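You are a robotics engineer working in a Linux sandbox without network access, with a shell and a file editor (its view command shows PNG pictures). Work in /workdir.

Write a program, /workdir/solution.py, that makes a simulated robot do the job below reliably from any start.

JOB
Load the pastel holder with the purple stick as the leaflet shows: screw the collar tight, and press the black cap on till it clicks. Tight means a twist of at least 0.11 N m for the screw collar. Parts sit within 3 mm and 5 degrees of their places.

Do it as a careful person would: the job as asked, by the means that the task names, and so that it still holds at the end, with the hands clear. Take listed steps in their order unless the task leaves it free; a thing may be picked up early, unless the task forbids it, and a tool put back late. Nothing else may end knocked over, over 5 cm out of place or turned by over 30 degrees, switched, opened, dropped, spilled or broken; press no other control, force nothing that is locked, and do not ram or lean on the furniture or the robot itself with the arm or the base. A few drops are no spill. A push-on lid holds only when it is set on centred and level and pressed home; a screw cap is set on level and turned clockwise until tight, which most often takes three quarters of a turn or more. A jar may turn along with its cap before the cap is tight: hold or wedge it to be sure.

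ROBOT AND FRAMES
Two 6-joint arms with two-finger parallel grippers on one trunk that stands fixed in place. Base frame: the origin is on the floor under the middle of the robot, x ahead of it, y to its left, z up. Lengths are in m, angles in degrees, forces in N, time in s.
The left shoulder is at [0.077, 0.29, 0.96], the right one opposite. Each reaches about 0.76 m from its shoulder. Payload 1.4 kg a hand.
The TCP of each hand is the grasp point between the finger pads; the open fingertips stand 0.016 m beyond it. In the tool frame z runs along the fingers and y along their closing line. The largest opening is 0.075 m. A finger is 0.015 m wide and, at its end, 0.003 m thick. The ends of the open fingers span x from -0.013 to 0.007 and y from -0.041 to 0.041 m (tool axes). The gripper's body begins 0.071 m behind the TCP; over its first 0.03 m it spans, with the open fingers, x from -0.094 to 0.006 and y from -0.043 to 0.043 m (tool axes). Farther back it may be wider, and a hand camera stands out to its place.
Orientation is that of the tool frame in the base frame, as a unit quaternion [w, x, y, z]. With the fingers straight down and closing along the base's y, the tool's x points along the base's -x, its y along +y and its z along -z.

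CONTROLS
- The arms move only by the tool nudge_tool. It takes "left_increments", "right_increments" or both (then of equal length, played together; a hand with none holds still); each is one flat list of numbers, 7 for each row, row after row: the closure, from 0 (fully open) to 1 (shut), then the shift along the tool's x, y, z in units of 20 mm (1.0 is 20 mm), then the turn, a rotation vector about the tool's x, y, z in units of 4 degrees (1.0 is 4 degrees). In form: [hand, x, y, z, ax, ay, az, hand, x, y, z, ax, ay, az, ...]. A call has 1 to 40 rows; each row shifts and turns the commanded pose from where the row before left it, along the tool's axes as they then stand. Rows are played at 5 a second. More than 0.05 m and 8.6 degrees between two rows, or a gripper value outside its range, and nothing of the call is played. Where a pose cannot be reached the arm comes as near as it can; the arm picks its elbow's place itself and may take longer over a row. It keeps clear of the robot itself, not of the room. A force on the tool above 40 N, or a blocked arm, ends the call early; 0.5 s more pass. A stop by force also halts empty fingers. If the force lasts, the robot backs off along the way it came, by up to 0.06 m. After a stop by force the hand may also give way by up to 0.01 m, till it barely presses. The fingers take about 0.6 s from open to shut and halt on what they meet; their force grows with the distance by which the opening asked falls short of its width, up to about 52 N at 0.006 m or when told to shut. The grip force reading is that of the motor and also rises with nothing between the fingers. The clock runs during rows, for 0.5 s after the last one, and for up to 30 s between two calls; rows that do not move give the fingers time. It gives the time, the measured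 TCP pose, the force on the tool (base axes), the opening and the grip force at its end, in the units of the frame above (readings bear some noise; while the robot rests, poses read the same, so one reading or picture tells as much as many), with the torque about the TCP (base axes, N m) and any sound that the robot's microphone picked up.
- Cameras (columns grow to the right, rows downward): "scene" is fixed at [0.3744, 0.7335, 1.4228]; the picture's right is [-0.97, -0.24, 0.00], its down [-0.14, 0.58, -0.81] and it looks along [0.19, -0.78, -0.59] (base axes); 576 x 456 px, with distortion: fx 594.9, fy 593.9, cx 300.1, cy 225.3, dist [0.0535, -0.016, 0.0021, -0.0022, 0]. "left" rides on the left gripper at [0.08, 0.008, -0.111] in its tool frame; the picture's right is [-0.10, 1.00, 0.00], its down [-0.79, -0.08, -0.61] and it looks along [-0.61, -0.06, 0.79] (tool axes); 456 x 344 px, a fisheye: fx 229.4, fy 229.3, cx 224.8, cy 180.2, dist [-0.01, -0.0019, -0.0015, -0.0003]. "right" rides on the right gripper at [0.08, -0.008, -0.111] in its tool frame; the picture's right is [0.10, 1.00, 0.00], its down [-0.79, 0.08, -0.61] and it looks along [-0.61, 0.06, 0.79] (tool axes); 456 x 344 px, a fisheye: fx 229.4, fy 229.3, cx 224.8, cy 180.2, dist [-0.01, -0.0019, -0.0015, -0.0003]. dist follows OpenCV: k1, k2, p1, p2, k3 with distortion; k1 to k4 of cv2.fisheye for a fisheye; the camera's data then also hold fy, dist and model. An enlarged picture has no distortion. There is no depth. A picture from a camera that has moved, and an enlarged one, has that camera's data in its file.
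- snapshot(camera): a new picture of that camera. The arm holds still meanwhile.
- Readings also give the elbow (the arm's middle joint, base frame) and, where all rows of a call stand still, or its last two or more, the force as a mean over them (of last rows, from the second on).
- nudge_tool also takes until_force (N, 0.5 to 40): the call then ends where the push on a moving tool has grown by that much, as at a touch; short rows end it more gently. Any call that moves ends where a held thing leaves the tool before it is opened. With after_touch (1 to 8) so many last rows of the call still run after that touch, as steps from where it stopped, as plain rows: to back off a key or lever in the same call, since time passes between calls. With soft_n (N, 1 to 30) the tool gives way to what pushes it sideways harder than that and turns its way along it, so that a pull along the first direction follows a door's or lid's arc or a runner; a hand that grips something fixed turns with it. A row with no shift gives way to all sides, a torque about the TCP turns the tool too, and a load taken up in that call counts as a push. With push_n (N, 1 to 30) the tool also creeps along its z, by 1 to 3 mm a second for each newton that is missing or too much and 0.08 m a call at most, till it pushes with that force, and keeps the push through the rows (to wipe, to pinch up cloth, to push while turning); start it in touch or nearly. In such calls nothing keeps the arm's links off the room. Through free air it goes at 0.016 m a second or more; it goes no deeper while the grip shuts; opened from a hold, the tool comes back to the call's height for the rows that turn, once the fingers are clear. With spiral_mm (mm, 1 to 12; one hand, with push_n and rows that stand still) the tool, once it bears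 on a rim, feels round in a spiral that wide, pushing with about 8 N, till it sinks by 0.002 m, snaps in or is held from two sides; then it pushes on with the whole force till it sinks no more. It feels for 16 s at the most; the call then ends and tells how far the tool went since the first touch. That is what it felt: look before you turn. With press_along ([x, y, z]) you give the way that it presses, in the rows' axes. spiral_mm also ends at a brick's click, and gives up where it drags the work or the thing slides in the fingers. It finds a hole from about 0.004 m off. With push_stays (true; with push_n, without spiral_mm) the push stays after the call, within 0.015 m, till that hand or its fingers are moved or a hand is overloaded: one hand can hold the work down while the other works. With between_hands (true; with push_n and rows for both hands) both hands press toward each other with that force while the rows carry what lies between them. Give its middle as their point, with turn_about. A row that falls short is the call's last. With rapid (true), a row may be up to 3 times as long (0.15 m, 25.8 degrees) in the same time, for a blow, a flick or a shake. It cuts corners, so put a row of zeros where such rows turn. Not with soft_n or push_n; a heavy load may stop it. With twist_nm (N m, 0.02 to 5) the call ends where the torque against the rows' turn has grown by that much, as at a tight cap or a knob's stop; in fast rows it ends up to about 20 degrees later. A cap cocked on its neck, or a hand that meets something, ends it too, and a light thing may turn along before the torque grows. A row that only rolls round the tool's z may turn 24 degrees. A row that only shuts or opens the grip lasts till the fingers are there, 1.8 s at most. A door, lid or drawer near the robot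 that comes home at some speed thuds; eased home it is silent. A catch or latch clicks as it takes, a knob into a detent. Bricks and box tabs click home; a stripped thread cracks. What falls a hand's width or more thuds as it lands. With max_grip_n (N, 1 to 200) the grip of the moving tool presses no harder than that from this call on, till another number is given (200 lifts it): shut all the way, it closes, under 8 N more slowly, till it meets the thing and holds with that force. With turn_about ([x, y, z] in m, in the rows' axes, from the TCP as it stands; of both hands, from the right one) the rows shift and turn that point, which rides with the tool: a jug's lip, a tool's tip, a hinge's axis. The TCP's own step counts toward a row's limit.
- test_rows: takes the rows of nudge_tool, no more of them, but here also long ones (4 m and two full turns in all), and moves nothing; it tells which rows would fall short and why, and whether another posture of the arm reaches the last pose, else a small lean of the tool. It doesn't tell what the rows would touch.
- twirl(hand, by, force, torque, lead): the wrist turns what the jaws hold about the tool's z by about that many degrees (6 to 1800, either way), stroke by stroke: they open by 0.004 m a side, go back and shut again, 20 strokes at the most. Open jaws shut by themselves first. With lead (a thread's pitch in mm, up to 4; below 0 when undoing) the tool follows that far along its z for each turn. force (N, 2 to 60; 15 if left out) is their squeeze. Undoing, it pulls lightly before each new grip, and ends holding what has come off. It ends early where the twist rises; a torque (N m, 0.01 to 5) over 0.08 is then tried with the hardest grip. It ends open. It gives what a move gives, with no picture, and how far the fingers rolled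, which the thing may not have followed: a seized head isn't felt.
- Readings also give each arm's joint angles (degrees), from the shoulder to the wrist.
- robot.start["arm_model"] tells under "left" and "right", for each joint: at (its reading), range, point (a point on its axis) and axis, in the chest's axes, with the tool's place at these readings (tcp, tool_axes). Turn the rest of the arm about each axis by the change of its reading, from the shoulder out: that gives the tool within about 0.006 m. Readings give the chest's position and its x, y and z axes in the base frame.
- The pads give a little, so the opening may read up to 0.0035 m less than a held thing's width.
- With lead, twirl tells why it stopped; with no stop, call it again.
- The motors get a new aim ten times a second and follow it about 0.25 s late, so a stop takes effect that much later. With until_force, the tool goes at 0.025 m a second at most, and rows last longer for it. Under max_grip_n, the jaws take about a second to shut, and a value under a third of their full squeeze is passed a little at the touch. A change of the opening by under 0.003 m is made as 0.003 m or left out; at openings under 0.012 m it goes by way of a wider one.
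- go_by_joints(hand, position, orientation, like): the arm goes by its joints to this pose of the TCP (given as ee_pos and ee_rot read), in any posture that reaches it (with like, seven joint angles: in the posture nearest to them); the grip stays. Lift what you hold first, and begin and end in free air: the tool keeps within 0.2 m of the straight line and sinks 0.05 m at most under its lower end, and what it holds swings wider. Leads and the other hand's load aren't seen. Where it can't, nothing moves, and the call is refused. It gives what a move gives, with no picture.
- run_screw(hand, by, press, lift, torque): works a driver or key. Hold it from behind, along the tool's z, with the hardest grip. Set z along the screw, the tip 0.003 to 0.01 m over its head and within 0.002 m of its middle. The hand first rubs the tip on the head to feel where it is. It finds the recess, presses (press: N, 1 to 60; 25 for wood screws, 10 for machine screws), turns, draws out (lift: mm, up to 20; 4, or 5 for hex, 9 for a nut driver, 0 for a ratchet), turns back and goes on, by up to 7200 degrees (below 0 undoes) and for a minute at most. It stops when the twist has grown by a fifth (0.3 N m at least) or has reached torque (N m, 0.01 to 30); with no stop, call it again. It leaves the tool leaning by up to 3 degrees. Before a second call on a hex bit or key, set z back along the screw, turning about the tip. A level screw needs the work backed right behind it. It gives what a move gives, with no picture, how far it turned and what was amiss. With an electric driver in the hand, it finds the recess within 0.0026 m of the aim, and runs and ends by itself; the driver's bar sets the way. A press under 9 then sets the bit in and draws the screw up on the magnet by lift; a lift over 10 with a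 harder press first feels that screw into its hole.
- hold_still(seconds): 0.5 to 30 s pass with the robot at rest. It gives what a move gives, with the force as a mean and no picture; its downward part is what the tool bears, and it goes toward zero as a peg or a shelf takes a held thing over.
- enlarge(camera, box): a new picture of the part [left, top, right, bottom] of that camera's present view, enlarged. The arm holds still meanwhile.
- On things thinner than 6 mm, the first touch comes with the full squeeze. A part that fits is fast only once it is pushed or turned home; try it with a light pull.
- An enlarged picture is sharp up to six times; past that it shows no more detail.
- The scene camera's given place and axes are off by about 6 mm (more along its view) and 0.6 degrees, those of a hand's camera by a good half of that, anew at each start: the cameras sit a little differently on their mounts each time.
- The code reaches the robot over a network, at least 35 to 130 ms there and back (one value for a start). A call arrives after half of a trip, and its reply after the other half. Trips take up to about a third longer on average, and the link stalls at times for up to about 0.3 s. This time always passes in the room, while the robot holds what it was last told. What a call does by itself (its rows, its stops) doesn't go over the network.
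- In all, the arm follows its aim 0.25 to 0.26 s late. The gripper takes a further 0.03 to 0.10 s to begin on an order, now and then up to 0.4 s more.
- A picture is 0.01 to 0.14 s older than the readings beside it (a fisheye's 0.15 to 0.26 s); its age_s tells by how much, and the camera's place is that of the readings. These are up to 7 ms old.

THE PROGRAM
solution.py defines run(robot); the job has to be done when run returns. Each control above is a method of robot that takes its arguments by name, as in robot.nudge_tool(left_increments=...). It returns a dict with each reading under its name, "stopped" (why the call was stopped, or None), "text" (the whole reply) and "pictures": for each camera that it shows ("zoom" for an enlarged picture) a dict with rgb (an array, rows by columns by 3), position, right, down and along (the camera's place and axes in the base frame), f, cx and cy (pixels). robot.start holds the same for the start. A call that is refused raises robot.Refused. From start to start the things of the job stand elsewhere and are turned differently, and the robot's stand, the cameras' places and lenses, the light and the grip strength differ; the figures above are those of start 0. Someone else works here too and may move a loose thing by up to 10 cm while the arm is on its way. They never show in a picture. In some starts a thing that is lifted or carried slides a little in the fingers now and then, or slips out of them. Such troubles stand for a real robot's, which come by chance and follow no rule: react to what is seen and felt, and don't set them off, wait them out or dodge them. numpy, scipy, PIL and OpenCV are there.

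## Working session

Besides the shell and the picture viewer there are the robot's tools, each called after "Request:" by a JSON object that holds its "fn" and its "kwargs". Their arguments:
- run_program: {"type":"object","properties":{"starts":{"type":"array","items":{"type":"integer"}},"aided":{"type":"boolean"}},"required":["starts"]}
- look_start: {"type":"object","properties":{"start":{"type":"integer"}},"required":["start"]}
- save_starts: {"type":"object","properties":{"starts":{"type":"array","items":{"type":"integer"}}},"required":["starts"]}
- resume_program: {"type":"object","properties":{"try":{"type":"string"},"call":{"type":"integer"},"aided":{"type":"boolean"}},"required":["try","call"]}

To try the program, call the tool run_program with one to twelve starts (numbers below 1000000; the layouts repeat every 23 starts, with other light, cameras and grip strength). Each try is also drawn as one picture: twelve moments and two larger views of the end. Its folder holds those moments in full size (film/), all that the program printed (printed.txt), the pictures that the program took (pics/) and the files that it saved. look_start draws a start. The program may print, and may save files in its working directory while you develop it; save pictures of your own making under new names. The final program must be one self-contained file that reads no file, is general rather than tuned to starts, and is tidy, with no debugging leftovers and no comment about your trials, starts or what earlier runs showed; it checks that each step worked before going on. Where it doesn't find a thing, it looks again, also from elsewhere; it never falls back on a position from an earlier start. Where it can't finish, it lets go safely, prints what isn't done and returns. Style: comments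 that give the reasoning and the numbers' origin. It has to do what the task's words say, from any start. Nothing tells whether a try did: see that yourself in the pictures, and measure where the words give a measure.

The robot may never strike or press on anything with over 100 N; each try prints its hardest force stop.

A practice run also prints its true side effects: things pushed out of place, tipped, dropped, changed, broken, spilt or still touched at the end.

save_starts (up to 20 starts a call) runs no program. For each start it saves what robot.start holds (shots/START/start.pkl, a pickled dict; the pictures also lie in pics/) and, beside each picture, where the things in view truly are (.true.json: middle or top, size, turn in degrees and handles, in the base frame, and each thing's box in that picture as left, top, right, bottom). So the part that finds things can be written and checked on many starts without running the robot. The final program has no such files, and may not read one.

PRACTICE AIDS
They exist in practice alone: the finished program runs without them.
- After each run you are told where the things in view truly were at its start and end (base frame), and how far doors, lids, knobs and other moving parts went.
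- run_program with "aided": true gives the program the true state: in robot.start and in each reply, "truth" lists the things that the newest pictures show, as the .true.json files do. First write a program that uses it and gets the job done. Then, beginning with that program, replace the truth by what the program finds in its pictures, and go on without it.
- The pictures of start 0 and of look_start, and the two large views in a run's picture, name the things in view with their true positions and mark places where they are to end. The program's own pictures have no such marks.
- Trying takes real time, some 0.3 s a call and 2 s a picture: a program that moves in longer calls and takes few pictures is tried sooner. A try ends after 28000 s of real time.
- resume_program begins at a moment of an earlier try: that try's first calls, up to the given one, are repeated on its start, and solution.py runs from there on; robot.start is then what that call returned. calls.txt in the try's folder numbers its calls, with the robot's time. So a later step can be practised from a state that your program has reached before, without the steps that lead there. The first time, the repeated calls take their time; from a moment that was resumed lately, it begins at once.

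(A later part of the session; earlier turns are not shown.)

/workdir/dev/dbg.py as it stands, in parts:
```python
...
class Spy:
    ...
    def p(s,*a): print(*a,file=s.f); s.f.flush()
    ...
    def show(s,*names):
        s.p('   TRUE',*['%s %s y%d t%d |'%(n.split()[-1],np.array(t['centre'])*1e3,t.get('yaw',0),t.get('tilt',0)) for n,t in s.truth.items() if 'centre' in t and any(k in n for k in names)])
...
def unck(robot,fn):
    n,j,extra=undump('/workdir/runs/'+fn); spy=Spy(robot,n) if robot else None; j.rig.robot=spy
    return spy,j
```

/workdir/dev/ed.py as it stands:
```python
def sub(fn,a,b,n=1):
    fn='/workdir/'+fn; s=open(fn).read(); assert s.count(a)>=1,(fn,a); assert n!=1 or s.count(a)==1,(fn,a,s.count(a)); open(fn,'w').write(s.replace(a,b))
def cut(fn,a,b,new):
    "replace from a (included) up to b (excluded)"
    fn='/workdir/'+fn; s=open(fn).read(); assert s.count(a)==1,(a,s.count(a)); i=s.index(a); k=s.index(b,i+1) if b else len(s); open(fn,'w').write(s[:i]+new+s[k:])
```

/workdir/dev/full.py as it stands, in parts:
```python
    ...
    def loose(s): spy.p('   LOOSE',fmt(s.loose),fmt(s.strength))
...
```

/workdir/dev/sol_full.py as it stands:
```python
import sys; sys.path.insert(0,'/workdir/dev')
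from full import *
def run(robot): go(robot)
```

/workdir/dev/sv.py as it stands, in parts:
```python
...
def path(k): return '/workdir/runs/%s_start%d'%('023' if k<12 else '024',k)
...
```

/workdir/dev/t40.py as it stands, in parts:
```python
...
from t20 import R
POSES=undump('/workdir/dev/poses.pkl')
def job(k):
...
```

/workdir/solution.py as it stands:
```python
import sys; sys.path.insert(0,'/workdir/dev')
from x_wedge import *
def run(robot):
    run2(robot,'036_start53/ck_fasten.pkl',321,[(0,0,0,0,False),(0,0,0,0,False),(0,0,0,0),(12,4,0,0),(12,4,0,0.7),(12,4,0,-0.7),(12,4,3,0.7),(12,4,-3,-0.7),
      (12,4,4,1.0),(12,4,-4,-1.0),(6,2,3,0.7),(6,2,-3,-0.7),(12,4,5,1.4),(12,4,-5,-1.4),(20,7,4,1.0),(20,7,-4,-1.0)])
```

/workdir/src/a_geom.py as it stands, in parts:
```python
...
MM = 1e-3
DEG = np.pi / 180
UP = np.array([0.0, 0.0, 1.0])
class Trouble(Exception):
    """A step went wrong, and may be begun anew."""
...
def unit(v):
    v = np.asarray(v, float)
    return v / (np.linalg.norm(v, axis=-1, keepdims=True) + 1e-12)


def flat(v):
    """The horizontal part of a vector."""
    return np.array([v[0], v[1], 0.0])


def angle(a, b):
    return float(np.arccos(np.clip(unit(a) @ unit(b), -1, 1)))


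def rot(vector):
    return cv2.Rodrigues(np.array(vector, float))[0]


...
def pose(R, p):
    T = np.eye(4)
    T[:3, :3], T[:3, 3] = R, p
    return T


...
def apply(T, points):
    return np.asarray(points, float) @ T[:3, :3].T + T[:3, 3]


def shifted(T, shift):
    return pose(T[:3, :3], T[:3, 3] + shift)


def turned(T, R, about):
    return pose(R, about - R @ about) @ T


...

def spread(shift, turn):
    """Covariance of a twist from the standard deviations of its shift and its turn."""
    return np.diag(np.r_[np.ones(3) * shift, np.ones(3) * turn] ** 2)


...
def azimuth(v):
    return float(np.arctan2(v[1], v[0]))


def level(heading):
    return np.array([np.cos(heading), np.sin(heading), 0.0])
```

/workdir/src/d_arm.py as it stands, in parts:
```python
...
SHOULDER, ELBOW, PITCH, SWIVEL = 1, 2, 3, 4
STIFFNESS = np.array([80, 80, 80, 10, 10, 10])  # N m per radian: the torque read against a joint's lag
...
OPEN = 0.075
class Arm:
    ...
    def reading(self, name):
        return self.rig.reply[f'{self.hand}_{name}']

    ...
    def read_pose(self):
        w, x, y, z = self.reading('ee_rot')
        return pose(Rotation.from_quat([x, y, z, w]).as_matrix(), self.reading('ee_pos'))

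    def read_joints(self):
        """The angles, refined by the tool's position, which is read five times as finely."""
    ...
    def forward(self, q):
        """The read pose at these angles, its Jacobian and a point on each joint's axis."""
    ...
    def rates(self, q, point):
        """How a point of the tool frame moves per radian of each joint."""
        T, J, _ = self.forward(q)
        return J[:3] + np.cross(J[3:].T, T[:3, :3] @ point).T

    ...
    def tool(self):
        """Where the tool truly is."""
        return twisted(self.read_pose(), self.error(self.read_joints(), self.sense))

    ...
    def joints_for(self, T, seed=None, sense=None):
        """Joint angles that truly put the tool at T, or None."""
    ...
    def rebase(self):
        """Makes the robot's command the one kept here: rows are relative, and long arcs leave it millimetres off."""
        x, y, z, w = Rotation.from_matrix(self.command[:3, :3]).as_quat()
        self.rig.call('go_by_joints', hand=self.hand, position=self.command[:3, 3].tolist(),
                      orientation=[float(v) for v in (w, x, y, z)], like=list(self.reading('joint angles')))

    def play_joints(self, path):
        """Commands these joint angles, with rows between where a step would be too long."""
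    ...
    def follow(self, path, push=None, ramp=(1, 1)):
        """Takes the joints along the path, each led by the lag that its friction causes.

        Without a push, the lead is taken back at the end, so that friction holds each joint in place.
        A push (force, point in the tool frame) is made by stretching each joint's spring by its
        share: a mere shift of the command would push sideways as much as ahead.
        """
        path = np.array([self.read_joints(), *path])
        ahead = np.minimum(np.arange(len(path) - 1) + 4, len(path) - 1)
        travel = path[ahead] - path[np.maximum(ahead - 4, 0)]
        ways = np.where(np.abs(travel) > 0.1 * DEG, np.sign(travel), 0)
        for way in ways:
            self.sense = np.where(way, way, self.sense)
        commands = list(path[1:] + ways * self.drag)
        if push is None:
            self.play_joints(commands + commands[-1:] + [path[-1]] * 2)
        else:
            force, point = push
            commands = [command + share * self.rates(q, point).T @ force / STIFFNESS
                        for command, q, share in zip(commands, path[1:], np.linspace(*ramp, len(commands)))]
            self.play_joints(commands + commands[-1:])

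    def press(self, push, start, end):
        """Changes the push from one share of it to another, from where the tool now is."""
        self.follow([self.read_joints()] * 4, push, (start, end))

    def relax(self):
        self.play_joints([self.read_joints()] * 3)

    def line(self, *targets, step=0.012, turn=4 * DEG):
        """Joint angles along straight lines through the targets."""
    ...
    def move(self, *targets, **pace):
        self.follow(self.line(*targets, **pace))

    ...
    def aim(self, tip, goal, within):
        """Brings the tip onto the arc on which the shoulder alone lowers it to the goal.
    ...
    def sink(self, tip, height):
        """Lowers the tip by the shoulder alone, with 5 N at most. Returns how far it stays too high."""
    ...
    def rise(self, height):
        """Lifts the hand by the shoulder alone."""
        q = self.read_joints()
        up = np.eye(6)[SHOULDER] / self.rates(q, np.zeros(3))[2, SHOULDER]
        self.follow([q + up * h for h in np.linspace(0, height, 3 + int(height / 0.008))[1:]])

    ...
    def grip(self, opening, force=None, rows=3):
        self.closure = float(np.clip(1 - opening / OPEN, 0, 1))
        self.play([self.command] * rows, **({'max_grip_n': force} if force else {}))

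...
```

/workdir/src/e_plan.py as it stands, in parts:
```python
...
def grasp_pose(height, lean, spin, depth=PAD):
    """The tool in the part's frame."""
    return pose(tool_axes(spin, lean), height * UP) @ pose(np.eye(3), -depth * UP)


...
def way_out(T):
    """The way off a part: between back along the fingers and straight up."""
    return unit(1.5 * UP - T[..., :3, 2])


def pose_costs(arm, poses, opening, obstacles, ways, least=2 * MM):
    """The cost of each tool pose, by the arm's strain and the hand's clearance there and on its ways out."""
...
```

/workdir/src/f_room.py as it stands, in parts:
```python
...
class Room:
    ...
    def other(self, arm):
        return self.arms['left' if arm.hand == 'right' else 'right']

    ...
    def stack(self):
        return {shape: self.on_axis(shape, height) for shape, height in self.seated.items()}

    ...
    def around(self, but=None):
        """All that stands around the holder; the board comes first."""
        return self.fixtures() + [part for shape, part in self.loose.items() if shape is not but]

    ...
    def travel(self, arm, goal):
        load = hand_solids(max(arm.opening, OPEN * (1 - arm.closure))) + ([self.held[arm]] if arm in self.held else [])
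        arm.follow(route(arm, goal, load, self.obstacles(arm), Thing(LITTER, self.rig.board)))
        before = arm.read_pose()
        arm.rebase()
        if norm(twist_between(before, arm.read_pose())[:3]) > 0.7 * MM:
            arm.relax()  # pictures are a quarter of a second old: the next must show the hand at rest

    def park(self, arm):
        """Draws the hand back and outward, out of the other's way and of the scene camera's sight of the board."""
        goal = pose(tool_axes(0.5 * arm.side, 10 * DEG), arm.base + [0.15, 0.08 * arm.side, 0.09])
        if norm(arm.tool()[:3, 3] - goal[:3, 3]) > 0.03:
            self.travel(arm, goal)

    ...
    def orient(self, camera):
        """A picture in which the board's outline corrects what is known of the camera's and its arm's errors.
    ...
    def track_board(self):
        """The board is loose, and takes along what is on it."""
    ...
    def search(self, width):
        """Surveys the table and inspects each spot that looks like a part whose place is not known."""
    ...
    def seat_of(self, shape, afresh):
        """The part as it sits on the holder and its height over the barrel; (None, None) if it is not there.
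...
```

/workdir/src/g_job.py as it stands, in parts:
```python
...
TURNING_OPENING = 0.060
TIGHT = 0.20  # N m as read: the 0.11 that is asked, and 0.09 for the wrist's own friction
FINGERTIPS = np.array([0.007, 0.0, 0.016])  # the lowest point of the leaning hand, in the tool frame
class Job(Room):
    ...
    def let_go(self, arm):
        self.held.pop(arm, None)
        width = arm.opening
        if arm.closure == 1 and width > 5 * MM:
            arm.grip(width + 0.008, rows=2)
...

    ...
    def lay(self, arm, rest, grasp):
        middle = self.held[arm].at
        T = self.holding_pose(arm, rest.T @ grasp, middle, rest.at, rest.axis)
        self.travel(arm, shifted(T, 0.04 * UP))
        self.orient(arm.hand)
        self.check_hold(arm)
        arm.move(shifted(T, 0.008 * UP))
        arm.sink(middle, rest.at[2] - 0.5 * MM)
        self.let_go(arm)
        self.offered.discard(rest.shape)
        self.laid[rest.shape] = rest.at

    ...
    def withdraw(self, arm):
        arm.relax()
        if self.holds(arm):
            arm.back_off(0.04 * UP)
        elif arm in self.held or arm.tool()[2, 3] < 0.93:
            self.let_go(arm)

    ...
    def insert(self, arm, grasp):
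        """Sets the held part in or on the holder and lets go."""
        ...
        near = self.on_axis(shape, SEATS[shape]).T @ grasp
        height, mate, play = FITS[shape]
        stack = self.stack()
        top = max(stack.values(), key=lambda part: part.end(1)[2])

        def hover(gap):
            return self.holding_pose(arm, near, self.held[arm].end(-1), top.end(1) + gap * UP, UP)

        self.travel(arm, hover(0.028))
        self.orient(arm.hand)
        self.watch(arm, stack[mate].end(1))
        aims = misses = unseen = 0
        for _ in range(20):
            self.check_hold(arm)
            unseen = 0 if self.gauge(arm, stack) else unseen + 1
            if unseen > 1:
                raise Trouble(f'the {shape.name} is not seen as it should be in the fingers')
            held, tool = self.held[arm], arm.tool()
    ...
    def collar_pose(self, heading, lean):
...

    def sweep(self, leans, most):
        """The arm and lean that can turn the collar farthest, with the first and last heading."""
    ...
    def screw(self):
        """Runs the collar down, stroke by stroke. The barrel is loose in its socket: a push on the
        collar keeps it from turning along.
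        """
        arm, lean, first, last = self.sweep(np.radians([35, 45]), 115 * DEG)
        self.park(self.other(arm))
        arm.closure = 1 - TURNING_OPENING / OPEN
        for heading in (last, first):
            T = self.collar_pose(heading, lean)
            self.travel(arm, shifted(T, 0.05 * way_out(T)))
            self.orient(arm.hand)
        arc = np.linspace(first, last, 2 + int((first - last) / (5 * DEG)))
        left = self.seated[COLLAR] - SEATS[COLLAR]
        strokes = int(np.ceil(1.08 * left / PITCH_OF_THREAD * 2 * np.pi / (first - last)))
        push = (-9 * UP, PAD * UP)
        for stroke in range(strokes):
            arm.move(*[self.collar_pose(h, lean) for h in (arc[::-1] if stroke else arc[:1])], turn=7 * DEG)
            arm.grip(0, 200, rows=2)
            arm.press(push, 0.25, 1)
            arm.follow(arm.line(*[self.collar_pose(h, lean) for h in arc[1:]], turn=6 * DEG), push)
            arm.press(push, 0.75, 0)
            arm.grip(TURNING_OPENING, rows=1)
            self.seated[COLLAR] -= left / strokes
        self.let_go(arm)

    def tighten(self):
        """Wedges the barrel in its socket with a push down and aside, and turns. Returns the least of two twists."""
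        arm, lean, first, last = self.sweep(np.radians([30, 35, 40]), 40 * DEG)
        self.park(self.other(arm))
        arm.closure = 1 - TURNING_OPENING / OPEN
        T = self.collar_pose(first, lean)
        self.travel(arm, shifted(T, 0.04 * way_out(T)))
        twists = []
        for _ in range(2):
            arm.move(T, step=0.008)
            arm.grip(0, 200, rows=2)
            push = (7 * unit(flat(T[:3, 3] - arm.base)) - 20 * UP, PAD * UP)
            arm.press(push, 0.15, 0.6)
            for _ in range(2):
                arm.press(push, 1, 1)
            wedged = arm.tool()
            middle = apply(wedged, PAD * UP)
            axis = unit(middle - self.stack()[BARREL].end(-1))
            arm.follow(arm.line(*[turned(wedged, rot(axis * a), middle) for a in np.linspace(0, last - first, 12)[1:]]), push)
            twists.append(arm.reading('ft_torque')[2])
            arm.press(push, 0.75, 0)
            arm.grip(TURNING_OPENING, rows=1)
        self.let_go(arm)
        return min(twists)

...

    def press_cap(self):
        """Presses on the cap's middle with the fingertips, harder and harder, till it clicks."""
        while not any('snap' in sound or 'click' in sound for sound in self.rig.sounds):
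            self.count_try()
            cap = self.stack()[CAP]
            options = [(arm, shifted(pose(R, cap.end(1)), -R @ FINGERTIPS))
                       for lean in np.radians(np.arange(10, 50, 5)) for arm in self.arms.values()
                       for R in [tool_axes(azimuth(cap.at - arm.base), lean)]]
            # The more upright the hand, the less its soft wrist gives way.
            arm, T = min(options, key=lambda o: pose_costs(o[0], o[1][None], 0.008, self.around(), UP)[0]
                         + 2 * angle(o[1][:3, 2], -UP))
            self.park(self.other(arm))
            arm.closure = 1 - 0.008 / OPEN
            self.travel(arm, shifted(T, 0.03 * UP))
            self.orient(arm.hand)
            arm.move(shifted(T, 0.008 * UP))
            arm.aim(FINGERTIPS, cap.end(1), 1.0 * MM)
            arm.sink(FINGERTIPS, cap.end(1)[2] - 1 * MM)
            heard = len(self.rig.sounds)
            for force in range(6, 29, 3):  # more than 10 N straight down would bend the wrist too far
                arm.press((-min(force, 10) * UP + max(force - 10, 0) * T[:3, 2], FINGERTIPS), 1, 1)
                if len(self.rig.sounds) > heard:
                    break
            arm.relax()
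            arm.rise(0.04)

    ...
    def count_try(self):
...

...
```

```bash
cd /workdir; cp -r src dev/src_v4
python3 - <<'EOF'
import sys; sys.path.insert(0,'/workdir/dev')
from ed import *
sub('src/d_arm.py','''        A push (force, point in the tool frame) is made by stretching each joint's spring by its
        share: a mere shift of the command would push sideways as much as ahead.
''','''        A push (a wrench in the tool frame) is made by stretching each joint's spring by its share:
        a mere shift of the command would push sideways as much as ahead.
''')
cut('src/d_arm.py','''            force, point = push
''','''            self.play_joints(commands + commands[-1:])''','''            for command, q, share in zip(commands, path[1:], np.linspace(*ramp, len(commands))):
                T, J, _ = self.forward(q)
                command += share * J.T @ np.r_[T[:3, :3] @ push[:3], T[:3, :3] @ push[3:]] / STIFFNESS
''')
sub('src/a_geom.py','''def spread(shift, turn):''','''def wrench(T, point, force, moment=(0, 0, 0)):
    """A force at a point of T's frame and a moment, both given in base axes, as a wrench in T's frame."""
    force = T[:3, :3].T @ force
    return np.r_[force, T[:3, :3].T @ moment + np.cross(point, force)]


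def spread(shift, turn):''')
sub('src/g_job.py','''        push = (-9 * UP, PAD * UP)
''','''        push = wrench(T, PAD * UP, -9 * UP)
''')
sub('src/g_job.py','''TIGHT = 0.20  # N m as read: the 0.11 that is asked, and 0.09 for the wrist's own friction''',
'''TIGHT = 0.25  # N m as read: the 0.11 that is asked, up to 0.1 for the wrist's own friction, and a margin''')
cut('src/g_job.py','''    def tighten(self):''','''    def press_cap(self):''','''    def tighten(self, wedge):
        """Jams the barrel in its socket by tipping it, and turns in small steps. True once the collar resists.

        It is tipped sideways, where the joints' friction swallows least of the push. With 4 N to
        each N m, the side force and the moment just cancel at the soft wrist.
        """
        arm, lean, first, last = self.sweep(np.radians([30, 35, 40]), 60 * DEG)
        self.park(self.other(arm))
        arm.closure = 1 - TURNING_OPENING / OPEN
        T, ahead = self.collar_pose(first, lean), level(first)
        self.travel(arm, shifted(T, 0.04 * way_out(T)))
        arm.move(T, step=0.008)
        arm.grip(0, 200, rows=2)
        push = wrench(T, PAD * UP, 4 * ahead - 12 * UP + 4 * wedge * np.cross(UP, ahead), -wedge * ahead)
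        arm.press(push, 0.15, 0.6)
        for _ in range(2):
            arm.press(push, 1, 1)
        twists = [0.0, 0.0]
        while min(twists[-2:]) < TIGHT and 5 * DEG * len(twists) < first - last + 12 * DEG:
            wedged = arm.tool()
            middle = apply(wedged, PAD * UP)
            axis = unit(middle - self.stack()[BARREL].end(-1))
            arm.follow(arm.line(turned(wedged, rot(-5 * DEG * axis), middle), turn=1.7 * DEG), push)
            twists.append(arm.reading('ft_torque')[2])
        arm.press(push, 0.75, 0)
        arm.grip(TURNING_OPENING, rows=1)
        self.let_go(arm)
        return min(twists[-2:]) >= TIGHT

    def fasten(self):
        """Screws the collar till it is felt to be tight and seen to be down."""
        while True:
            self.count_try()
            self.track_board()
            if self.seated[COLLAR] > SEATS[COLLAR] + 0.1 * MM:
                self.screw()
            tight = any(self.tighten(wedge) for wedge in (1.0, 1.3))
            height = self.seat_of(COLLAR, False)[1] or self.seat_of(COLLAR, True)[1]
            if height is None:
                raise Trouble('the collar is not seen on the barrel')
            if tight and height < SEATS[COLLAR] + 0.8 * MM:
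                self.seated[COLLAR] = SEATS[COLLAR]
                return
            self.seated[COLLAR] = np.clip(height, SEATS[COLLAR] + 0.5 * MM, RESTS[COLLAR])

''')
sub('src/g_job.py','''            arm.move(shifted(T, 0.008 * UP))
            arm.aim(FINGERTIPS''','''            arm.move(shifted(T, 0.009 * UP), step=0.005)
            arm.aim(FINGERTIPS''')
sub('src/g_job.py','''        arm.move(shifted(T, 0.008 * UP))
        arm.sink(middle''','''        arm.move(shifted(T, 0.008 * UP), step=0.006)
        arm.sink(middle''')
cut('src/g_job.py','''            heard = len(self.rig.sounds)''','''            arm.relax()
            arm.rise(0.04)''','''            # What would bend the wrist by over 6 degrees if pressed straight down goes along the fingers.
            most = 6 * DEG * STIFFNESS[PITCH] / abs(arm.rates(arm.read_joints(), FINGERTIPS)[2, PITCH])
            for force in range(6, 29, 3):
                down = min(force, most)
                arm.press(wrench(T, FINGERTIPS, (force - down) * T[:3, 2] - down * UP), 1, 1)
                if self.clicked():
                    break
''')
sub('src/g_job.py','''        while not any('snap' in sound or 'click' in sound for sound in self.rig.sounds):''','''        while not self.clicked():''')
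sub('src/g_job.py','''    def press_cap(self):''','''    def clicked(self):
        return any('snap' in sound or 'click' in sound for sound in self.rig.sounds)

    def press_cap(self):''')
EOF
grep -h "heard" runs/03[0-6]_*/log.txt | grep -o "'heard': '[^']*'" | sort | uniq -c
cat > dev/t81.py <<'EOF'
from t40 import *
for k in range(23):
    j=job(k); j.loose={CAP:j.loose[CAP]}; j.seated={s:SEATS[s] for s in (BARREL,COLLET,STICK,COLLAR)}
    a,lean,f,l=j.sweep(np.radians([30,35,40]),60*DEG); c=j.stack()[COLLAR].at
    print(k,c*1e3,a.hand,'lean %.0f first %.0f last %.0f az %.0f'%(lean/DEG,f/DEG,l/DEG,azimuth(c-a.base)/DEG))
EOF
cd dev; python3 t81.py
```

```text
     25 'heard': 'snap'
      1 'heard': 'thud, thud'
0 [617.  100.  860.5] left lean 40 first 10 last -50 az -20
1 [467.  100.  860.5] left lean 30 first -5 last -65 az -26
2 [517.  -50.  860.5] left lean 40 first -5 last -65 az -37
3 [517.   50.  860.5] left lean 30 first -5 last -65 az -29
4 [517.   50.  860.5] left lean 30 first -5 last -65 az -29
5 [517.    0.  860.5] left lean 35 first -5 last -65 az -33
6 [ 567.  -100.   860.5] right lean 40 first 65 last 5 az 22
7 [ 567.  -100.   860.5] right lean 40 first 65 last 5 az 22
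8 [567.    0.  860.5] right lean 40 first 60 last 0 az 31
9 [517.   50.  860.5] left lean 30 first -5 last -65 az -29
10 [517.   50.  860.5] left lean 30 first -5 last -65 az -29
11 [ 467.  -100.   860.5] left lean 40 first -15 last -75 az -45
12 [517.   50.  860.5] left lean 30 first -5 last -65 az -29
13 [517.  100.  860.5] left lean 30 first -5 last -65 az -24
14 [467.   50.  860.5] left lean 30 first -5 last -65 az -32
15 [517.  -50.  860.5] left lean 40 first -5 last -65 az -37
16 [467.  100.  860.5] left lean 30 first -5 last -65 az -26
17 [517.    0.  860.5] left lean 35 first -5 last -65 az -33
18 [567.  -50.  860.5] right lean 40 first 65 last 5 az 26
19 [517.  -50.  860.5] left lean 40 first -5 last -65 az -37
20 [567.    0.  860.5] right lean 40 first 60 last 0 az 31
21 [567.    0.  860.5] right lean 40 first 60 last 0 az 31
22 [517.   50.  860.5] left lean 30 first -5 last -65 az -29
```

```bash
cd /workdir; python3 - <<'EOF'
import sys; sys.path.insert(0,'/workdir/dev')
from ed import *
sub('src/g_job.py','''        self.travel(arm, hover(0.028))
''','''        self.rig.sounds.clear()
        self.travel(arm, hover(0.028))
''')
EOF
cp dev/sol_full.py solution.py; cd dev; python3 -c "import full"
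```

```text
(no output)
```

Request:
{"fn": "run_program", "kwargs": {"starts": [46,47,49,50,52,54,56,59,60,62,67,30], "aided": true}}

```text
start 46: the program ran to its end; ended at 862 s after 512 calls; force stops 0; side effects: none; picture: runs/039_start46/film.png
truly, at the start (base frame, m): collet middle [0.523, 0.067, 0.762], turned -34.0 degrees; purple pastel stick middle [0.651, 0.21, 0.775], turned -68.0 degrees; screw collar middle [0.517, -0.136, 0.76], turned -56.0 degrees; holder cap middle [0.482, -0.055, 0.762], turned -81.0 degrees; orange pastel stick middle [0.587, 0.175, 0.775], turned -90.0 degrees; holder barrel middle [0.617, 0.1, 0.8], turned -90.0 degrees; loading board middle [0.587, 0.1, 0.76], turned -90.0 degrees; teal pastel stick middle [0.587, 0.275, 0.775], turned -90.0 degrees; red duster middle [0.569, -0.603, 0.754], its own corners [[0.652, -0.542, 0.741], [0.648, -0.656, 0.741], [0.578, -0.717, 0.741], [0.448, -0.573, 0.741]], 42% lying open
truly, at the end (base frame, m): screw collar middle [0.619, 0.101, 0.861], turned 156.0 degrees; holder cap middle [0.618, 0.101, 0.888], turned -153.0 degrees
the collar is no longer where it was

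start 47: the program ran to its end; ended at 843 s after 456 calls; force stops 0; side effects: none; picture: runs/039_start47/film.png
truly, at the start (base frame, m): collet middle [0.39, -0.039, 0.762], turned 70.0 degrees; purple pastel stick middle [0.488, 0.288, 0.775], turned 94.0 degrees; screw collar middle [0.344, 0.058, 0.763], turned 62.0 degrees; holder cap middle [0.42, -0.149, 0.754], turned -132.0 degrees; orange pastel stick middle [0.437, 0.175, 0.775], turned -90.0 degrees; holder barrel middle [0.467, 0.1, 0.8], turned -90.0 degrees; teal pastel stick middle [0.437, 0.275, 0.775], turned -90.0 degrees; loading board middle [0.437, 0.1, 0.76], turned -90.0 degrees; red duster middle [0.419, -0.603, 0.754], its own corners [[0.502, -0.542, 0.741], [0.498, -0.656, 0.741], [0.428, -0.717, 0.741], [0.298, -0.573, 0.741]], 42% lying open; orange duster middle [0.599, -0.439, 0.755], its own corners [[0.618, -0.413, 0.741], [0.629, -0.497, 0.741], [0.558, -0.391, 0.741], [0.543, -0.328, 0.741]], 35% lying open
truly, at the end (base frame, m): screw collar middle [0.467, 0.099, 0.861], turned -141.0 degrees; holder cap middle [0.467, 0.099, 0.887], turned 166.0 degrees; teal pastel stick middle [0.438, 0.275, 0.775], turned -90.0 degrees; orange pastel stick middle [0.438, 0.175, 0.775], turned -90.0 degrees; red duster middle [0.419, -0.603, 0.754], its own corners [[0.502, -0.542, 0.741], [0.498, -0.656, 0.741], [0.428, -0.717, 0.741], [0.298, -0.573, 0.741]], 42% lying open

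start 49: the program ran to its end; ended at 751 s after 431 calls; force stops 0; side effects: none; picture: runs/039_start49/film.png
truly, at the start (base frame, m): collet middle [0.475, -0.028, 0.762], turned -131.0 degrees; purple pastel stick middle [0.391, 0.175, 0.775], turned 81.0 degrees; screw collar middle [0.483, -0.09, 0.763], turned 124.0 degrees; holder cap middle [0.567, -0.114, 0.762], turned -97.0 degrees; orange pastel stick middle [0.487, 0.125, 0.775], turned -90.0 degrees; holder barrel middle [0.517, 0.05, 0.8], turned -90.0 degrees; loading board middle [0.487, 0.05, 0.76], turned -90.0 degrees; teal pastel stick middle [0.487, 0.225, 0.775], turned -90.0 degrees
truly, at the end (base frame, m): screw collar middle [0.517, 0.05, 0.861], turned -82.0 degrees; holder cap middle [0.517, 0.05, 0.887], turned -126.0 degrees; teal pastel stick middle [0.487, 0.225, 0.775], turned -90.0 degrees; orange pastel stick middle [0.487, 0.125, 0.775], turned -90.0 degrees; red duster middle [0.469, -0.653, 0.754], its own corners [[0.552, -0.592, 0.741], [0.549, -0.706, 0.741], [0.478, -0.767, 0.741], [0.348, -0.623, 0.741]], 42% lying open
the cap is no longer where it was

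start 50: the program ran to its end; ended at 842 s after 460 calls; force stops 0; side effects: none; picture: runs/039_start50/film.png
truly, at the start (base frame, m): collet middle [0.467, 0.023, 0.762], turned 132.0 degrees; purple pastel stick middle [0.437, 0.2, 0.775], turned -143.0 degrees; screw collar middle [0.624, -0.03, 0.756], turned -91.0 degrees; holder cap middle [0.393, -0.01, 0.762], turned 42.0 degrees; orange pastel stick middle [0.487, 0.125, 0.775], turned -90.0 degrees; teal pastel stick middle [0.487, 0.225, 0.775], turned -90.0 degrees; holder barrel middle [0.517, 0.05, 0.8], turned -90.0 degrees; loading board middle [0.487, 0.05, 0.76], turned -90.0 degrees; red duster middle [0.469, -0.653, 0.754], its own corners [[0.552, -0.592, 0.741], [0.549, -0.706, 0.741], [0.478, -0.767, 0.741], [0.348, -0.623, 0.741]], 42% lying open
truly, at the end (base frame, m): screw collar middle [0.517, 0.05, 0.861], turned -25.0 degrees; holder cap middle [0.517, 0.05, 0.887], turned -126.0 degrees; teal pastel stick middle [0.487, 0.226, 0.775], turned -90.0 degrees; orange pastel stick middle [0.487, 0.126, 0.775], turned -90.0 degrees

start 52: the program ran to its end; ended at 826 s after 470 calls; force stops 0; side effects: none; picture: runs/039_start52/film.png
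truly, at the start (base frame, m): collet middle [0.448, -0.153, 0.762], turned 146.0 degrees; purple pastel stick middle [0.5, 0.043, 0.775], turned -117.0 degrees; screw collar middle [0.525, -0.157, 0.763], turned -28.0 degrees; holder cap middle [0.495, -0.27, 0.762], turned -163.0 degrees; teal pastel stick middle [0.537, 0.075, 0.775], turned -90.0 degrees; orange pastel stick middle [0.537, -0.025, 0.775], turned -90.0 degrees; holder barrel middle [0.567, -0.1, 0.8], turned -90.0 degrees; loading board middle [0.537, -0.1, 0.76], turned -90.0 degrees
truly, at the end (base frame, m): screw collar middle [0.567, -0.1, 0.861], turned 127.0 degrees; holder cap middle [0.567, -0.1, 0.887], turned -57.0 degrees

start 54: the program ran to its end; ended at 767 s after 447 calls; force stops 0; side effects: none; picture: runs/039_start54/film.png
truly, at the start (base frame, m): collet middle [0.399, -0.147, 0.75], turned 90.0 degrees; purple pastel stick middle [0.468, 0.147, 0.775], turned 60.0 degrees; screw collar middle [0.439, -0.037, 0.763], turned 7.0 degrees; holder cap middle [0.51, -0.123, 0.762], turned -27.0 degrees; orange pastel stick middle [0.537, 0.075, 0.775], turned -90.0 degrees; teal pastel stick middle [0.537, 0.175, 0.775], turned -90.0 degrees; holder barrel middle [0.567, 0.0, 0.8], turned -90.0 degrees; loading board middle [0.537, 0.0, 0.76], turned -90.0 degrees; red duster middle [0.519, -0.703, 0.754], its own corners [[0.602, -0.642, 0.741], [0.598, -0.756, 0.741], [0.528, -0.817, 0.741], [0.398, -0.673, 0.741]], 42% lying open
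truly, at the end (base frame, m): screw collar middle [0.567, 0.0, 0.861], turned -137.0 degrees; holder cap middle [0.567, 0.0, 0.887], turned -123.0 degrees; teal pastel stick middle [0.537, 0.175, 0.775], turned -90.0 degrees

start 56: the program ran to its end; ended at 972 s after 553 calls; force stops 0; side effects: none; picture: runs/039_start56/film.png
truly, at the start (base frame, m): collet middle [0.46, -0.165, 0.762], turned -171.0 degrees; purple pastel stick middle [0.413, 0.162, 0.775], turned -116.0 degrees; screw collar middle [0.441, 0.011, 0.763], turned -137.0 degrees; holder cap middle [0.585, -0.097, 0.762], turned 167.0 degrees; orange pastel stick middle [0.487, 0.125, 0.775], turned -90.0 degrees; holder barrel middle [0.517, 0.05, 0.8], turned -90.0 degrees; loading board middle [0.487, 0.05, 0.76], turned -90.0 degrees; teal pastel stick middle [0.487, 0.225, 0.775], turned -90.0 degrees
truly, at the end (base frame, m): screw collar middle [0.517, 0.05, 0.861], turned 17.0 degrees; holder cap middle [0.517, 0.05, 0.887], turned -41.0 degrees; teal pastel stick middle [0.488, 0.225, 0.775], turned -90.0 degrees
the right arm was stopped: stopped in row 9 (right hand): the held thing left the tool; the commanded pose is

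start 59: the program ran to its end; ended at 818 s after 466 calls; force stops 0; side effects: none; picture: runs/039_start59/film.png
truly, at the start (base frame, m): collet middle [0.455, -0.039, 0.762], turned -80.0 degrees; purple pastel stick middle [0.564, 0.183, 0.775], turned 89.0 degrees; screw collar middle [0.572, -0.063, 0.763], turned 164.0 degrees; holder cap middle [0.46, -0.175, 0.754], turned 62.0 degrees; orange pastel stick middle [0.487, 0.175, 0.775], turned -90.0 degrees; holder barrel middle [0.517, 0.1, 0.8], turned -90.0 degrees; loading board middle [0.487, 0.1, 0.76], turned -90.0 degrees; teal pastel stick middle [0.487, 0.275, 0.775], turned -90.0 degrees
truly, at the end (base frame, m): screw collar middle [0.517, 0.1, 0.861], turned -30.0 degrees; holder cap middle [0.517, 0.1, 0.887], turned 39.0 degrees; teal pastel stick middle [0.488, 0.275, 0.775], turned -90.0 degrees; orange pastel stick middle [0.488, 0.175, 0.775], turned -90.0 degrees; red duster middle [0.469, -0.603, 0.754], its own corners [[0.552, -0.542, 0.741], [0.548, -0.656, 0.741], [0.478, -0.717, 0.741], [0.348, -0.573, 0.741]], 42% lying open

start 60: the program ran to its end; ended at 879 s after 495 calls; force stops 0; side effects: none; picture: runs/039_start60/film.png
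truly, at the start (base frame, m): collet middle [0.43, -0.055, 0.762], turned -12.0 degrees; purple pastel stick middle [0.396, 0.158, 0.775], turned 178.0 degrees; screw collar middle [0.332, -0.131, 0.763], turned 66.0 degrees; holder cap middle [0.546, 0.026, 0.762], turned 149.0 degrees; orange pastel stick middle [0.437, 0.125, 0.775], turned -90.0 degrees; teal pastel stick middle [0.437, 0.225, 0.775], turned -90.0 degrees; holder barrel middle [0.467, 0.05, 0.8], turned -90.0 degrees; loading board middle [0.437, 0.05, 0.76], turned -90.0 degrees; holder leaflet middle [0.689, 0.06, 0.873], turned -87.0 degrees
truly, at the end (base frame, m): screw collar middle [0.467, 0.05, 0.861], turned -116.0 degrees; holder cap middle [0.467, 0.05, 0.887], turned -164.0 degrees; teal pastel stick middle [0.438, 0.225, 0.775], turned -90.0 degrees; orange pastel stick middle [0.438, 0.125, 0.775], turned -90.0 degrees; red duster middle [0.419, -0.653, 0.754], its own corners [[0.502, -0.592, 0.741], [0.499, -0.706, 0.741], [0.428, -0.767, 0.741], [0.298, -0.623, 0.741]], 42% lying open

start 62: the program ran to its end; ended at 873 s after 462 calls; force stops 0; side effects: none; picture: runs/039_start62/film.png
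truly, at the start (base frame, m): collet middle [0.512, -0.093, 0.762], turned -23.0 degrees; purple pastel stick middle [0.467, 0.202, 0.775], turned -96.0 degrees; screw collar middle [0.369, -0.134, 0.76], turned -141.0 degrees; holder cap middle [0.522, 0.099, 0.762], turned 100.0 degrees; orange pastel stick middle [0.437, 0.175, 0.775], turned -90.0 degrees; holder barrel middle [0.467, 0.1, 0.8], turned -90.0 degrees; loading board middle [0.437, 0.1, 0.76], turned -90.0 degrees; teal pastel stick middle [0.437, 0.275, 0.775], turned -90.0 degrees
truly, at the end (base frame, m): screw collar middle [0.467, 0.1, 0.861], turned 63.0 degrees; holder cap middle [0.467, 0.1, 0.887], turned -95.0 degrees; teal pastel stick middle [0.437, 0.275, 0.775], turned -90.0 degrees; orange pastel stick middle [0.437, 0.175, 0.775], turned -90.0 degrees; red duster middle [0.419, -0.603, 0.754], its own corners [[0.502, -0.542, 0.741], [0.498, -0.656, 0.741], [0.428, -0.717, 0.741], [0.298, -0.573, 0.741]], 42% lying open; holder barrel middle [0.467, 0.1, 0.8], turned 55.0 degrees; loading board middle [0.437, 0.1, 0.76], turned -90.0 degrees

start 67: the program ran to its end; ended at 805 s after 481 calls; force stops 0; side effects: none; picture: runs/039_start67/film.png
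truly, at the start (base frame, m): collet middle [0.553, -0.121, 0.762], turned -45.0 degrees; purple pastel stick middle [0.508, 0.164, 0.775], turned 144.0 degrees; screw collar middle [0.522, -0.21, 0.763], turned 84.0 degrees; holder cap middle [0.407, -0.103, 0.754], turned 143.0 degrees; orange pastel stick middle [0.537, 0.075, 0.775], turned -90.0 degrees; teal pastel stick middle [0.537, 0.175, 0.775], turned -90.0 degrees; holder barrel middle [0.567, 0.0, 0.8], turned -90.0 degrees; loading board middle [0.537, 0.0, 0.76], turned -90.0 degrees
truly, at the end (base frame, m): screw collar middle [0.567, 0.0, 0.861], turned -46.0 degrees; holder cap middle [0.567, 0.0, 0.887], turned -137.0 degrees; teal pastel stick middle [0.537, 0.176, 0.775], turned -90.0 degrees

start 30: the program ran to its end; ended at 735 s after 417 calls; force stops 0; side effects: none; picture: runs/039_start30/film.png
truly, at the start (base frame, m): collet middle [0.52, -0.161, 0.762], turned -56.0 degrees; purple pastel stick middle [0.447, 0.054, 0.775], turned 62.0 degrees; screw collar middle [0.505, -0.11, 0.763], turned -38.0 degrees; holder cap middle [0.399, -0.181, 0.754], turned 176.0 degrees; holder barrel middle [0.567, -0.1, 0.8], turned -90.0 degrees; teal pastel stick middle [0.537, 0.075, 0.775], turned -90.0 degrees; loading board middle [0.537, -0.1, 0.76], turned -90.0 degrees; orange pastel stick middle [0.537, -0.025, 0.775], turned -90.0 degrees
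truly, at the end (base frame, m): screw collar middle [0.567, -0.1, 0.861], turned 121.0 degrees; holder cap middle [0.567, -0.1, 0.887], turned -75.0 degrees; yellow painting shirt middle [0.522, 0.535, 0.764], its own corners (two of the hem, then the upper outer ends) [[0.497, 0.562, 0.741], [0.484, 0.514, 0.742], [0.546, 0.444, 0.741], [0.427, 0.613, 0.743]], the middle of its top edge [0.524, 0.576, 0.741], 25% lying open
```

```bash
cd /workdir; cat > dev/t82.py <<'EOF'
import re,sys,glob
for d in sorted(glob.glob('/workdir/runs/%s_*'%sys.argv[1])):
    L=open(d+'/log.txt').read().split('\n'); out=[]; tw=None
    for l in L:
        if l.startswith('> tighten'): tw=[]
        m=re.search(r'M \[[^,]*, [^,]*, ([^\]]*)\] op (\d+)',l)
        if tw is not None and m and int(m[2])<40: tw.append(m[1].replace('0.','.'))
        if l.startswith('< tighten'): out.append('T'+l.split()[2][:1]+'('+' '.join(tw[4:-1])+')'); tw=None
        if l.startswith('< screw'): out.append('S')
        if l.startswith('> press_cap'): out.append('P')
        if 'heard' in l: out.append('%s F%s'%(re.search(r"'heard': '([^']*)'",l)[1],re.search(r'F (\[[^\]]*\])',l)[1]))
        if 'STOP' in l: out.append('STOP')
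        if 'TRUE' in l:
            t={m[0]:(m[1],int(m[2]),int(m[3])) for m in re.findall(r'(\w+) \[([^\]]*)\] y(-?\d+) t(\d+)',l)}
            if 'collar' in t and 'barrel' in t and float(t['collar'][0].split()[-1])>840:
                s='[%d z%s c%s t%d]'%((t['collar'][1]-t['barrel'][1])%360,t['collar'][0].split()[-1],t['cap'][0].split()[-1] if 'cap' in t else '',t['barrel'][2])
                if not out or out[-1]!=s: out.append(s)
    print(d[-7:],' '.join(out))
EOF
python3 dev/t82.py 039; awk '/> press_cap/,/END/' runs/039_start46/log.txt | cut -c1-260 | grep -v CAL | head -30
```

```text
start30 [76 z865. c754. t0] S TT(.11 .15 .04 .14 .18 .18 .22 .21 .41 .39) [76 z861. c754. t0] [76 z861. c888. t0] P snap F[-2.3 -1.4 11.5] [76 z861. c887. t0]
start46 [77 z865. c762. t0] S TF(.06 .06 .03 .04 .04 .15 .15 .16 .18 .23 .19 .22 .15) TT(.07 .07 .24 .29 .22 .13 .14 .35 .43) [76 z861. c762. t0] [76 z861. c888. t0] P snap F[ 0.8 -0.1  7.7] [77 z861. c888. t0]
start47 [164 z865. c754. t0] S TT(.12 .19 .18 .21 .21 .14 .22 .17 .1 .3 .4) [164 z861. c754. t0] [164 z861. c888. t0] P snap F[ 0.9 -0.3 10.9] [164 z861. c887. t0]
start49 [224 z865. c762. t0] S TT(.11 .12 .09 .05 .15 .14 .19 .2 .3 .39) [224 z861. c762. t0] [224 z861. c888. t0] P snap F[-0.7  0.9 10.1] [224 z861. c887. t0]
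start50 [285 z865. c762. t0] S TT(.09 .11 .11 .07 .05 .16 .23 .25 .23 .39 .36) [285 z861. c762. t0] [285 z861. c888. t0] P snap F[ 0.4  0.2 11. ] [285 z861. c887. t0]
start52 [72 z865. c762. t0] S TT(.14 .16 .21 .2 .16 .25 .24 .23 .19 .16 .1 .33 .39) [73 z861. c762. t0] [73 z861. c888. t0] P snap F[-3.5 -1.4 11.7] [73 z861. c887. t0]
start54 [107 z865. c762. t0] S TT(.18 .16 .15 .14 .08 .11 .18 .2 .22 .49 .42) [107 z861. c762. t0] [107 z861. c888. t0] P snap F[-3.7 -1.7 10.6] [108 z861. c887. t0]
start56 [323 z865. c762. t0] S TF(.14 .17 .18 .15 .21 .34 .22 .14 .15 .11 .21 .23 -.01) TT(.16 .26 .31) [323 z861. c762. t0] STOP [323 z861. c762. t0] [323 z861. c888. t0] P snap F[ 0.6 -0.8 11.8] [323 z861. c887. t0]
start59 [274 z865. c754. t0] S TT(.12 .14 .16 .18 .19 .11 .15 .19 .18 .16 .15 .26 .39) [274 z861. c754. t0] [274 z861. c888. t0] P snap F[ 0.4  0.2 13.7] [275 z861. c887. t0]
start60 [190 z865. c762. t0] S TT(.13 .08 .09 .13 .1 .1 .05 .08 .13 .21 .31 .36) [191 z861. c762. t0] [191 z861. c888. t0] P snap F[ 0.9 -0.7 11.1] [191 z861. c887. t0]
start62 [8 z865. c762. t0] S TT(.12 .13 .12 .18 .17 .19 .24 .22 .1 .08 .26 .38) [8 z861. c762. t0] [8 z861. c888. t0] P snap F[ 1.1 -0.5 11.3] [8 z861. c887. t0]
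start67 [194 z865. c754. t0] S TT(.04 .09 .11 .19 .14 .24 .23 .32 .37) [194 z861. c754. t0] [194 z861. c888. t0] P snap F[-3.4 -2.3 10. ] [195 z861. c887. t0]
> press_cap #486
   #487 t821 r [ 206.5 -382.4 1009.4] F [-0.7  0.1 -0.8] M [0.0, 0.0, 0.0] op 75/0  
   #488 t822 r go_by_joints [ 206.4 -382.6 1009.3] F [ 0.  -0.2  0.2] M [-0.01, 0.01, 0.01] op 75/0  
   #489 t825 l [615.2 103.2 956.4] F [-3.4  1.6 -1.2] M [-0.02, -0.04, -0.02] op 8/0  
   #490 t826 l go_by_joints [615.  102.7 956.6] F [-1.2  0.3 -0.3] M [0.04, -0.06, -0.05] op 8/0  
   #492 t828 l [611.5 103.3 932.5] F [-3.2  0.8 -1. ] M [-0.04, -0.01, 0.0] op 8/0  
  < miss 0.0031 cpu 0.0
   #493 t830 l [613.9 101.9 934.4] F [-0.4  0.3 -0.4] M [-0.06, -0.04, -0.04] op 8/0  
   #494 t831 l [614.1 102.6 934.6] F [-0.8  0.1 -0.1] M [-0.01, -0.04, 0.02] op 8/0  
  < miss 0.0012 cpu 0.0
   #495 t833 l [614.1 101.9 934.7] F [ 1.  -0.4  0.1] M [-0.02, -0.03, 0.01] op 8/0  
   #496 t835 l [614.2 102.3 934.8] F [ 0.9 -0.4 -0.1] M [0.01, 0.0, 0.02] op 8/0  
  < miss 0.0009 cpu 0.0
   #497 t836 l [613.9 102.2 928. ] F [-2.2  0.2  0.8] M [0.03, 0.08, 0.03] op 8/0  
   #498 t838 l [614.3 102.3 927.7] F [-2.6  1.1  1.1] M [-0.02, 0.06, 0.02] op 8/0  
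   #499 t839 l [614.6 102.3 927.6] F [-3.1  1.   2.1] M [0.03, 0.04, 0.02] op 8/0  
   #500 t840 l [616.  101.4 927.2] F [-3.2  0.5  2.6] M [0.01, 0.0, -0.03] op 8/0  
   #501 t842 l [616.4 101.3 928.9] F [ 1.8 -0.5  1.5] M [0.03, 0.05, 0.01] op 8/0  
  < sink 0.0021 cpu 0.0
   #502 t844 l [615.8 101.1 926.1] F [ 0.6 -0.3  5. ] M [-0.01, -0.06, 0.01] op 8/0  
   #503 t845 l [615.3 100.1 925.3] F [0.1 0.1 6.7] M [0.01, -0.01, -0.03] op 8/0  
   #504 t847 l [618.2  98.9 923.9] F [0.4 0.2 7.6] M [0.0, 0.0, 0.02] op 8/0  
   #505 t848 l [624.   96.3 914.2] F [ 0.6 -0.1  6.6] M [-0.01, 0.03, -0.03] op 8/0  
   #506 t850 l [632.9  92.9 905.1] F [ 0.8 -0.1  7.7] M [0.05, 0.11, -0.02] op 8/0  {'heard': 'snap'}
   #507 t851 l [634.6  92.9 908.8] F [-3.6  1.5 -0.1] M [0.0, -0.01, -0.02] op 8/0  
   #508 t854 l [636.9  93.  942.4] F [ 3.4 -1.5  0.4] M [0.02, 0.03, 0.01] op 8/0  
< press_cap None cpu 0.3
   TRUE collet [617. 100. 851.] y-29 t0 | stick [617. 100. 867.] y77 t0 | collar [619. 101. 861.] y156 t0 | cap [618. 101. 888.] y-153 t0 | barrel [619. 101. 800.] y79 t0 | board [588. 101. 760.] y-90 t0 |
> recover #508
   #509 t855 l [636.9  93.4 941.9] F [ 1.6 -0.3 -0.2] M [-0.01, 0.01, -0.05] op 8/0  
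```

```bash
cd /workdir
cat > dev/x_cap.py <<'EOF'
from dbg import *
def setup(robot,fn,call):
    spy,j=unck(robot,fn); j.rig.reply=robot.start; spy.n=call
    for a in j.arms.values():
        a.command=a.read_pose(); a.closure=float(np.clip(1-a.opening/OPEN,0,1)); a.rebase()
    return spy,j
def truth(spy,tag):
    spy.snapshot(camera='scene'); spy.p('VAR',tag); spy.show('collar','cap','barrel')
def cap_grip(j,spy):
    cap=j.stack()[CAP]
    options=[(arm,pose(np.eye(3),cap.at)@grasp_pose(0.004,lean,azimuth(cap.at-arm.base))) for lean in np.radians(np.arange(10,55,5)) for arm in j.arms.values()]
    arm,T=min(options,key=lambda o: pose_costs(o[0],o[1][None],0.05,j.around(),way_out(o[1]))[0]+2*angle(o[1][:3,2],-UP))
    spy.p('VAR lean',angle(T[:3,2],-UP)/DEG,arm.joints_for(T)/DEG)
    j.park(j.other(arm)); arm.closure=1-0.05/OPEN
    j.travel(arm,shifted(T,0.045*way_out(T))); j.orient(arm.hand); arm.move(T,step=0.006); arm.grip(0,25,rows=5)
    return arm,T
def pull(robot,fn,call):
    spy,j=setup(robot,fn,call)
    try:
        truth(spy,'before'); arm,T=cap_grip(j,spy); truth(spy,'gripped')
        arm.rise(0.012); truth(spy,'lifted')
        arm.sink(PAD*UP,apply(T,PAD*UP)[2]); truth(spy,'down')
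        arm.press(wrench(T,PAD*UP,-8*UP),1,1); truth(spy,'8N')
        arm.press(wrench(T,PAD*UP,-16*UP+6*flat(unit(T[:3,2]))),1,1); truth(spy,'16N'); arm.relax()
        j.let_go(arm); truth(spy,'end')
    except Exception: spy.p(traceback.format_exc()); print(traceback.format_exc()[-300:])
EOF
cat > solution.py <<'EOF'
import sys; sys.path.insert(0,'/workdir/dev')
from x_cap import *
def run(robot): pull(robot,'039_start46/ck_press_cap.pkl',508)
EOF
```

```text
(no output)
```

Request:
{"fn": "resume_program", "kwargs": {"try": "039_start46", "call": 508, "aided": true}}

```text
start 46: the program ran to its end; ended at 877 s after 22 calls; force stops 0; side effects: none; picture: runs/040_start46/film.png
truly, at the start (base frame, m): collet middle [0.523, 0.067, 0.762], turned -34.0 degrees; purple pastel stick middle [0.651, 0.21, 0.775], turned -68.0 degrees; screw collar middle [0.517, -0.136, 0.76], turned -56.0 degrees; holder cap middle [0.482, -0.055, 0.762], turned -81.0 degrees; orange pastel stick middle [0.587, 0.175, 0.775], turned -90.0 degrees; holder barrel middle [0.617, 0.1, 0.8], turned -90.0 degrees; loading board middle [0.587, 0.1, 0.76], turned -90.0 degrees; teal pastel stick middle [0.587, 0.275, 0.775], turned -90.0 degrees; red duster middle [0.569, -0.603, 0.754], its own corners [[0.652, -0.542, 0.741], [0.648, -0.656, 0.741], [0.578, -0.717, 0.741], [0.448, -0.573, 0.741]], 42% lying open
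truly, at the end (base frame, m): screw collar middle [0.618, 0.101, 0.861], turned 155.0 degrees; holder cap middle [0.618, 0.101, 0.888], turned -153.0 degrees; holder barrel middle [0.618, 0.101, 0.8], turned 78.0 degrees; orange pastel stick middle [0.588, 0.176, 0.775], turned -90.0 degrees; loading board middle [0.588, 0.101, 0.76], turned -90.0 degrees; teal pastel stick middle [0.588, 0.276, 0.775], turned -90.0 degrees; holder leaflet middle [0.842, 0.121, 0.873], turned -98.0 degrees
```

```bash
cd /workdir; cut -c1-230 runs/040_start46/log.txt
```

```text
   #509 t854 l go_by_joints [636.8  93.6 941.9] F [ 0.3  0.1 -0.6] M [0.01, 0.02, -0.03] op 8/0  
   #510 t855 r go_by_joints [ 206.3 -382.5 1008.6] F [ 0.7  0.4 -0.4] M [0.04, -0.03, -0.01] op 75/0  
VAR before
   TRUE collar [619. 101. 861.] y156 t0 | cap [618. 101. 888.] y-153 t0 | barrel [619. 101. 800.] y79 t0 |
VAR lean 40.00000000013657 [19.3 46.5 64.9 26.6 88.6 -1.2]
   #512 t858 l [603.4 107.  942.9] F [ 0.1  0.1 -0.1] M [0.0, -0.05, 0.01] op 50/0  
   #513 t859 l go_by_joints [603.4 107.  942.8] F [-2.3  1.  -0.4] M [-0.02, -0.03, 0.0] op 50/0  
   #515 t862 l [611.9 103.5 899. ] F [-2.9  0.5  0. ] M [0.02, 0.01, 0.04] op 50/0  
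   #516 t864 l [611.9 103.  899.1] F [-1.5  0.6 -0.1] M [0.01, 0.01, 0.01] op 26/24  
VAR gripped
   TRUE collar [619. 103. 861.] y155 t1 | cap [619. 103. 888.] y-153 t1 | barrel [619. 102. 801.] y78 t1 |
   #518 t866 l [612.1 103.5 900.2] F [ 1.2 -0.9 -0.4] M [0.0, 0.0, 0.02] op 26/24  
VAR lifted
   TRUE collar [619. 103. 861.] y155 t1 | cap [619. 103. 888.] y-153 t1 | barrel [619. 102. 801.] y78 t1 |
   #520 t867 l [612.2 103.7 899.4] F [ 0.1 -0.2 -0.2] M [-0.03, -0.03, -0.02] op 26/25  
VAR down
   TRUE collar [619. 103. 861.] y155 t1 | cap [619. 103. 888.] y-153 t1 | barrel [619. 102. 801.] y78 t1 |
   #522 t869 l [611.7 104.9 896.1] F [ 2.6 -0.8  9.5] M [0.08, 0.06, 0.01] op 26/24  
VAR 8N
   TRUE collar [619. 103. 861.] y155 t1 | cap [619. 103. 888.] y-153 t1 | barrel [619. 102. 801.] y78 t1 |
   #524 t871 l [611.9 103.3 893.3] F [-0.5 -0.1 15.8] M [0.09, 0.09, -0.02] op 26/24  
VAR 16N
   TRUE collar [620. 102. 861.] y155 t1 | cap [620. 102. 888.] y-153 t1 | barrel [619. 101. 800.] y78 t1 |
   #526 t872 l [614.  103.9 898.5] F [-0.9 -0.3  3.3] M [0.07, 0.11, 0.0] op 26/24  
   #527 t874 l [613.6 103.3 898.8] F [ 0.5 -0.2  0.8] M [-0.01, 0.03, -0.01] op 34/0  
   #528 t875 l [613.7 103.8 898.7] F [ 0.7 -0.2  0.4] M [-0.01, 0.01, 0.01] op 44/0  
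   #529 t877 l [600.7 108.3 941.2] F [ 2.1 -0.3  0.4] M [-0.02, 0.02, -0.01] op 44/0  
VAR end
   TRUE collar [618. 101. 861.] y155 t0 | cap [618. 101. 888.] y-153 t0 | barrel [618. 101. 800.] y78 t0 |
```

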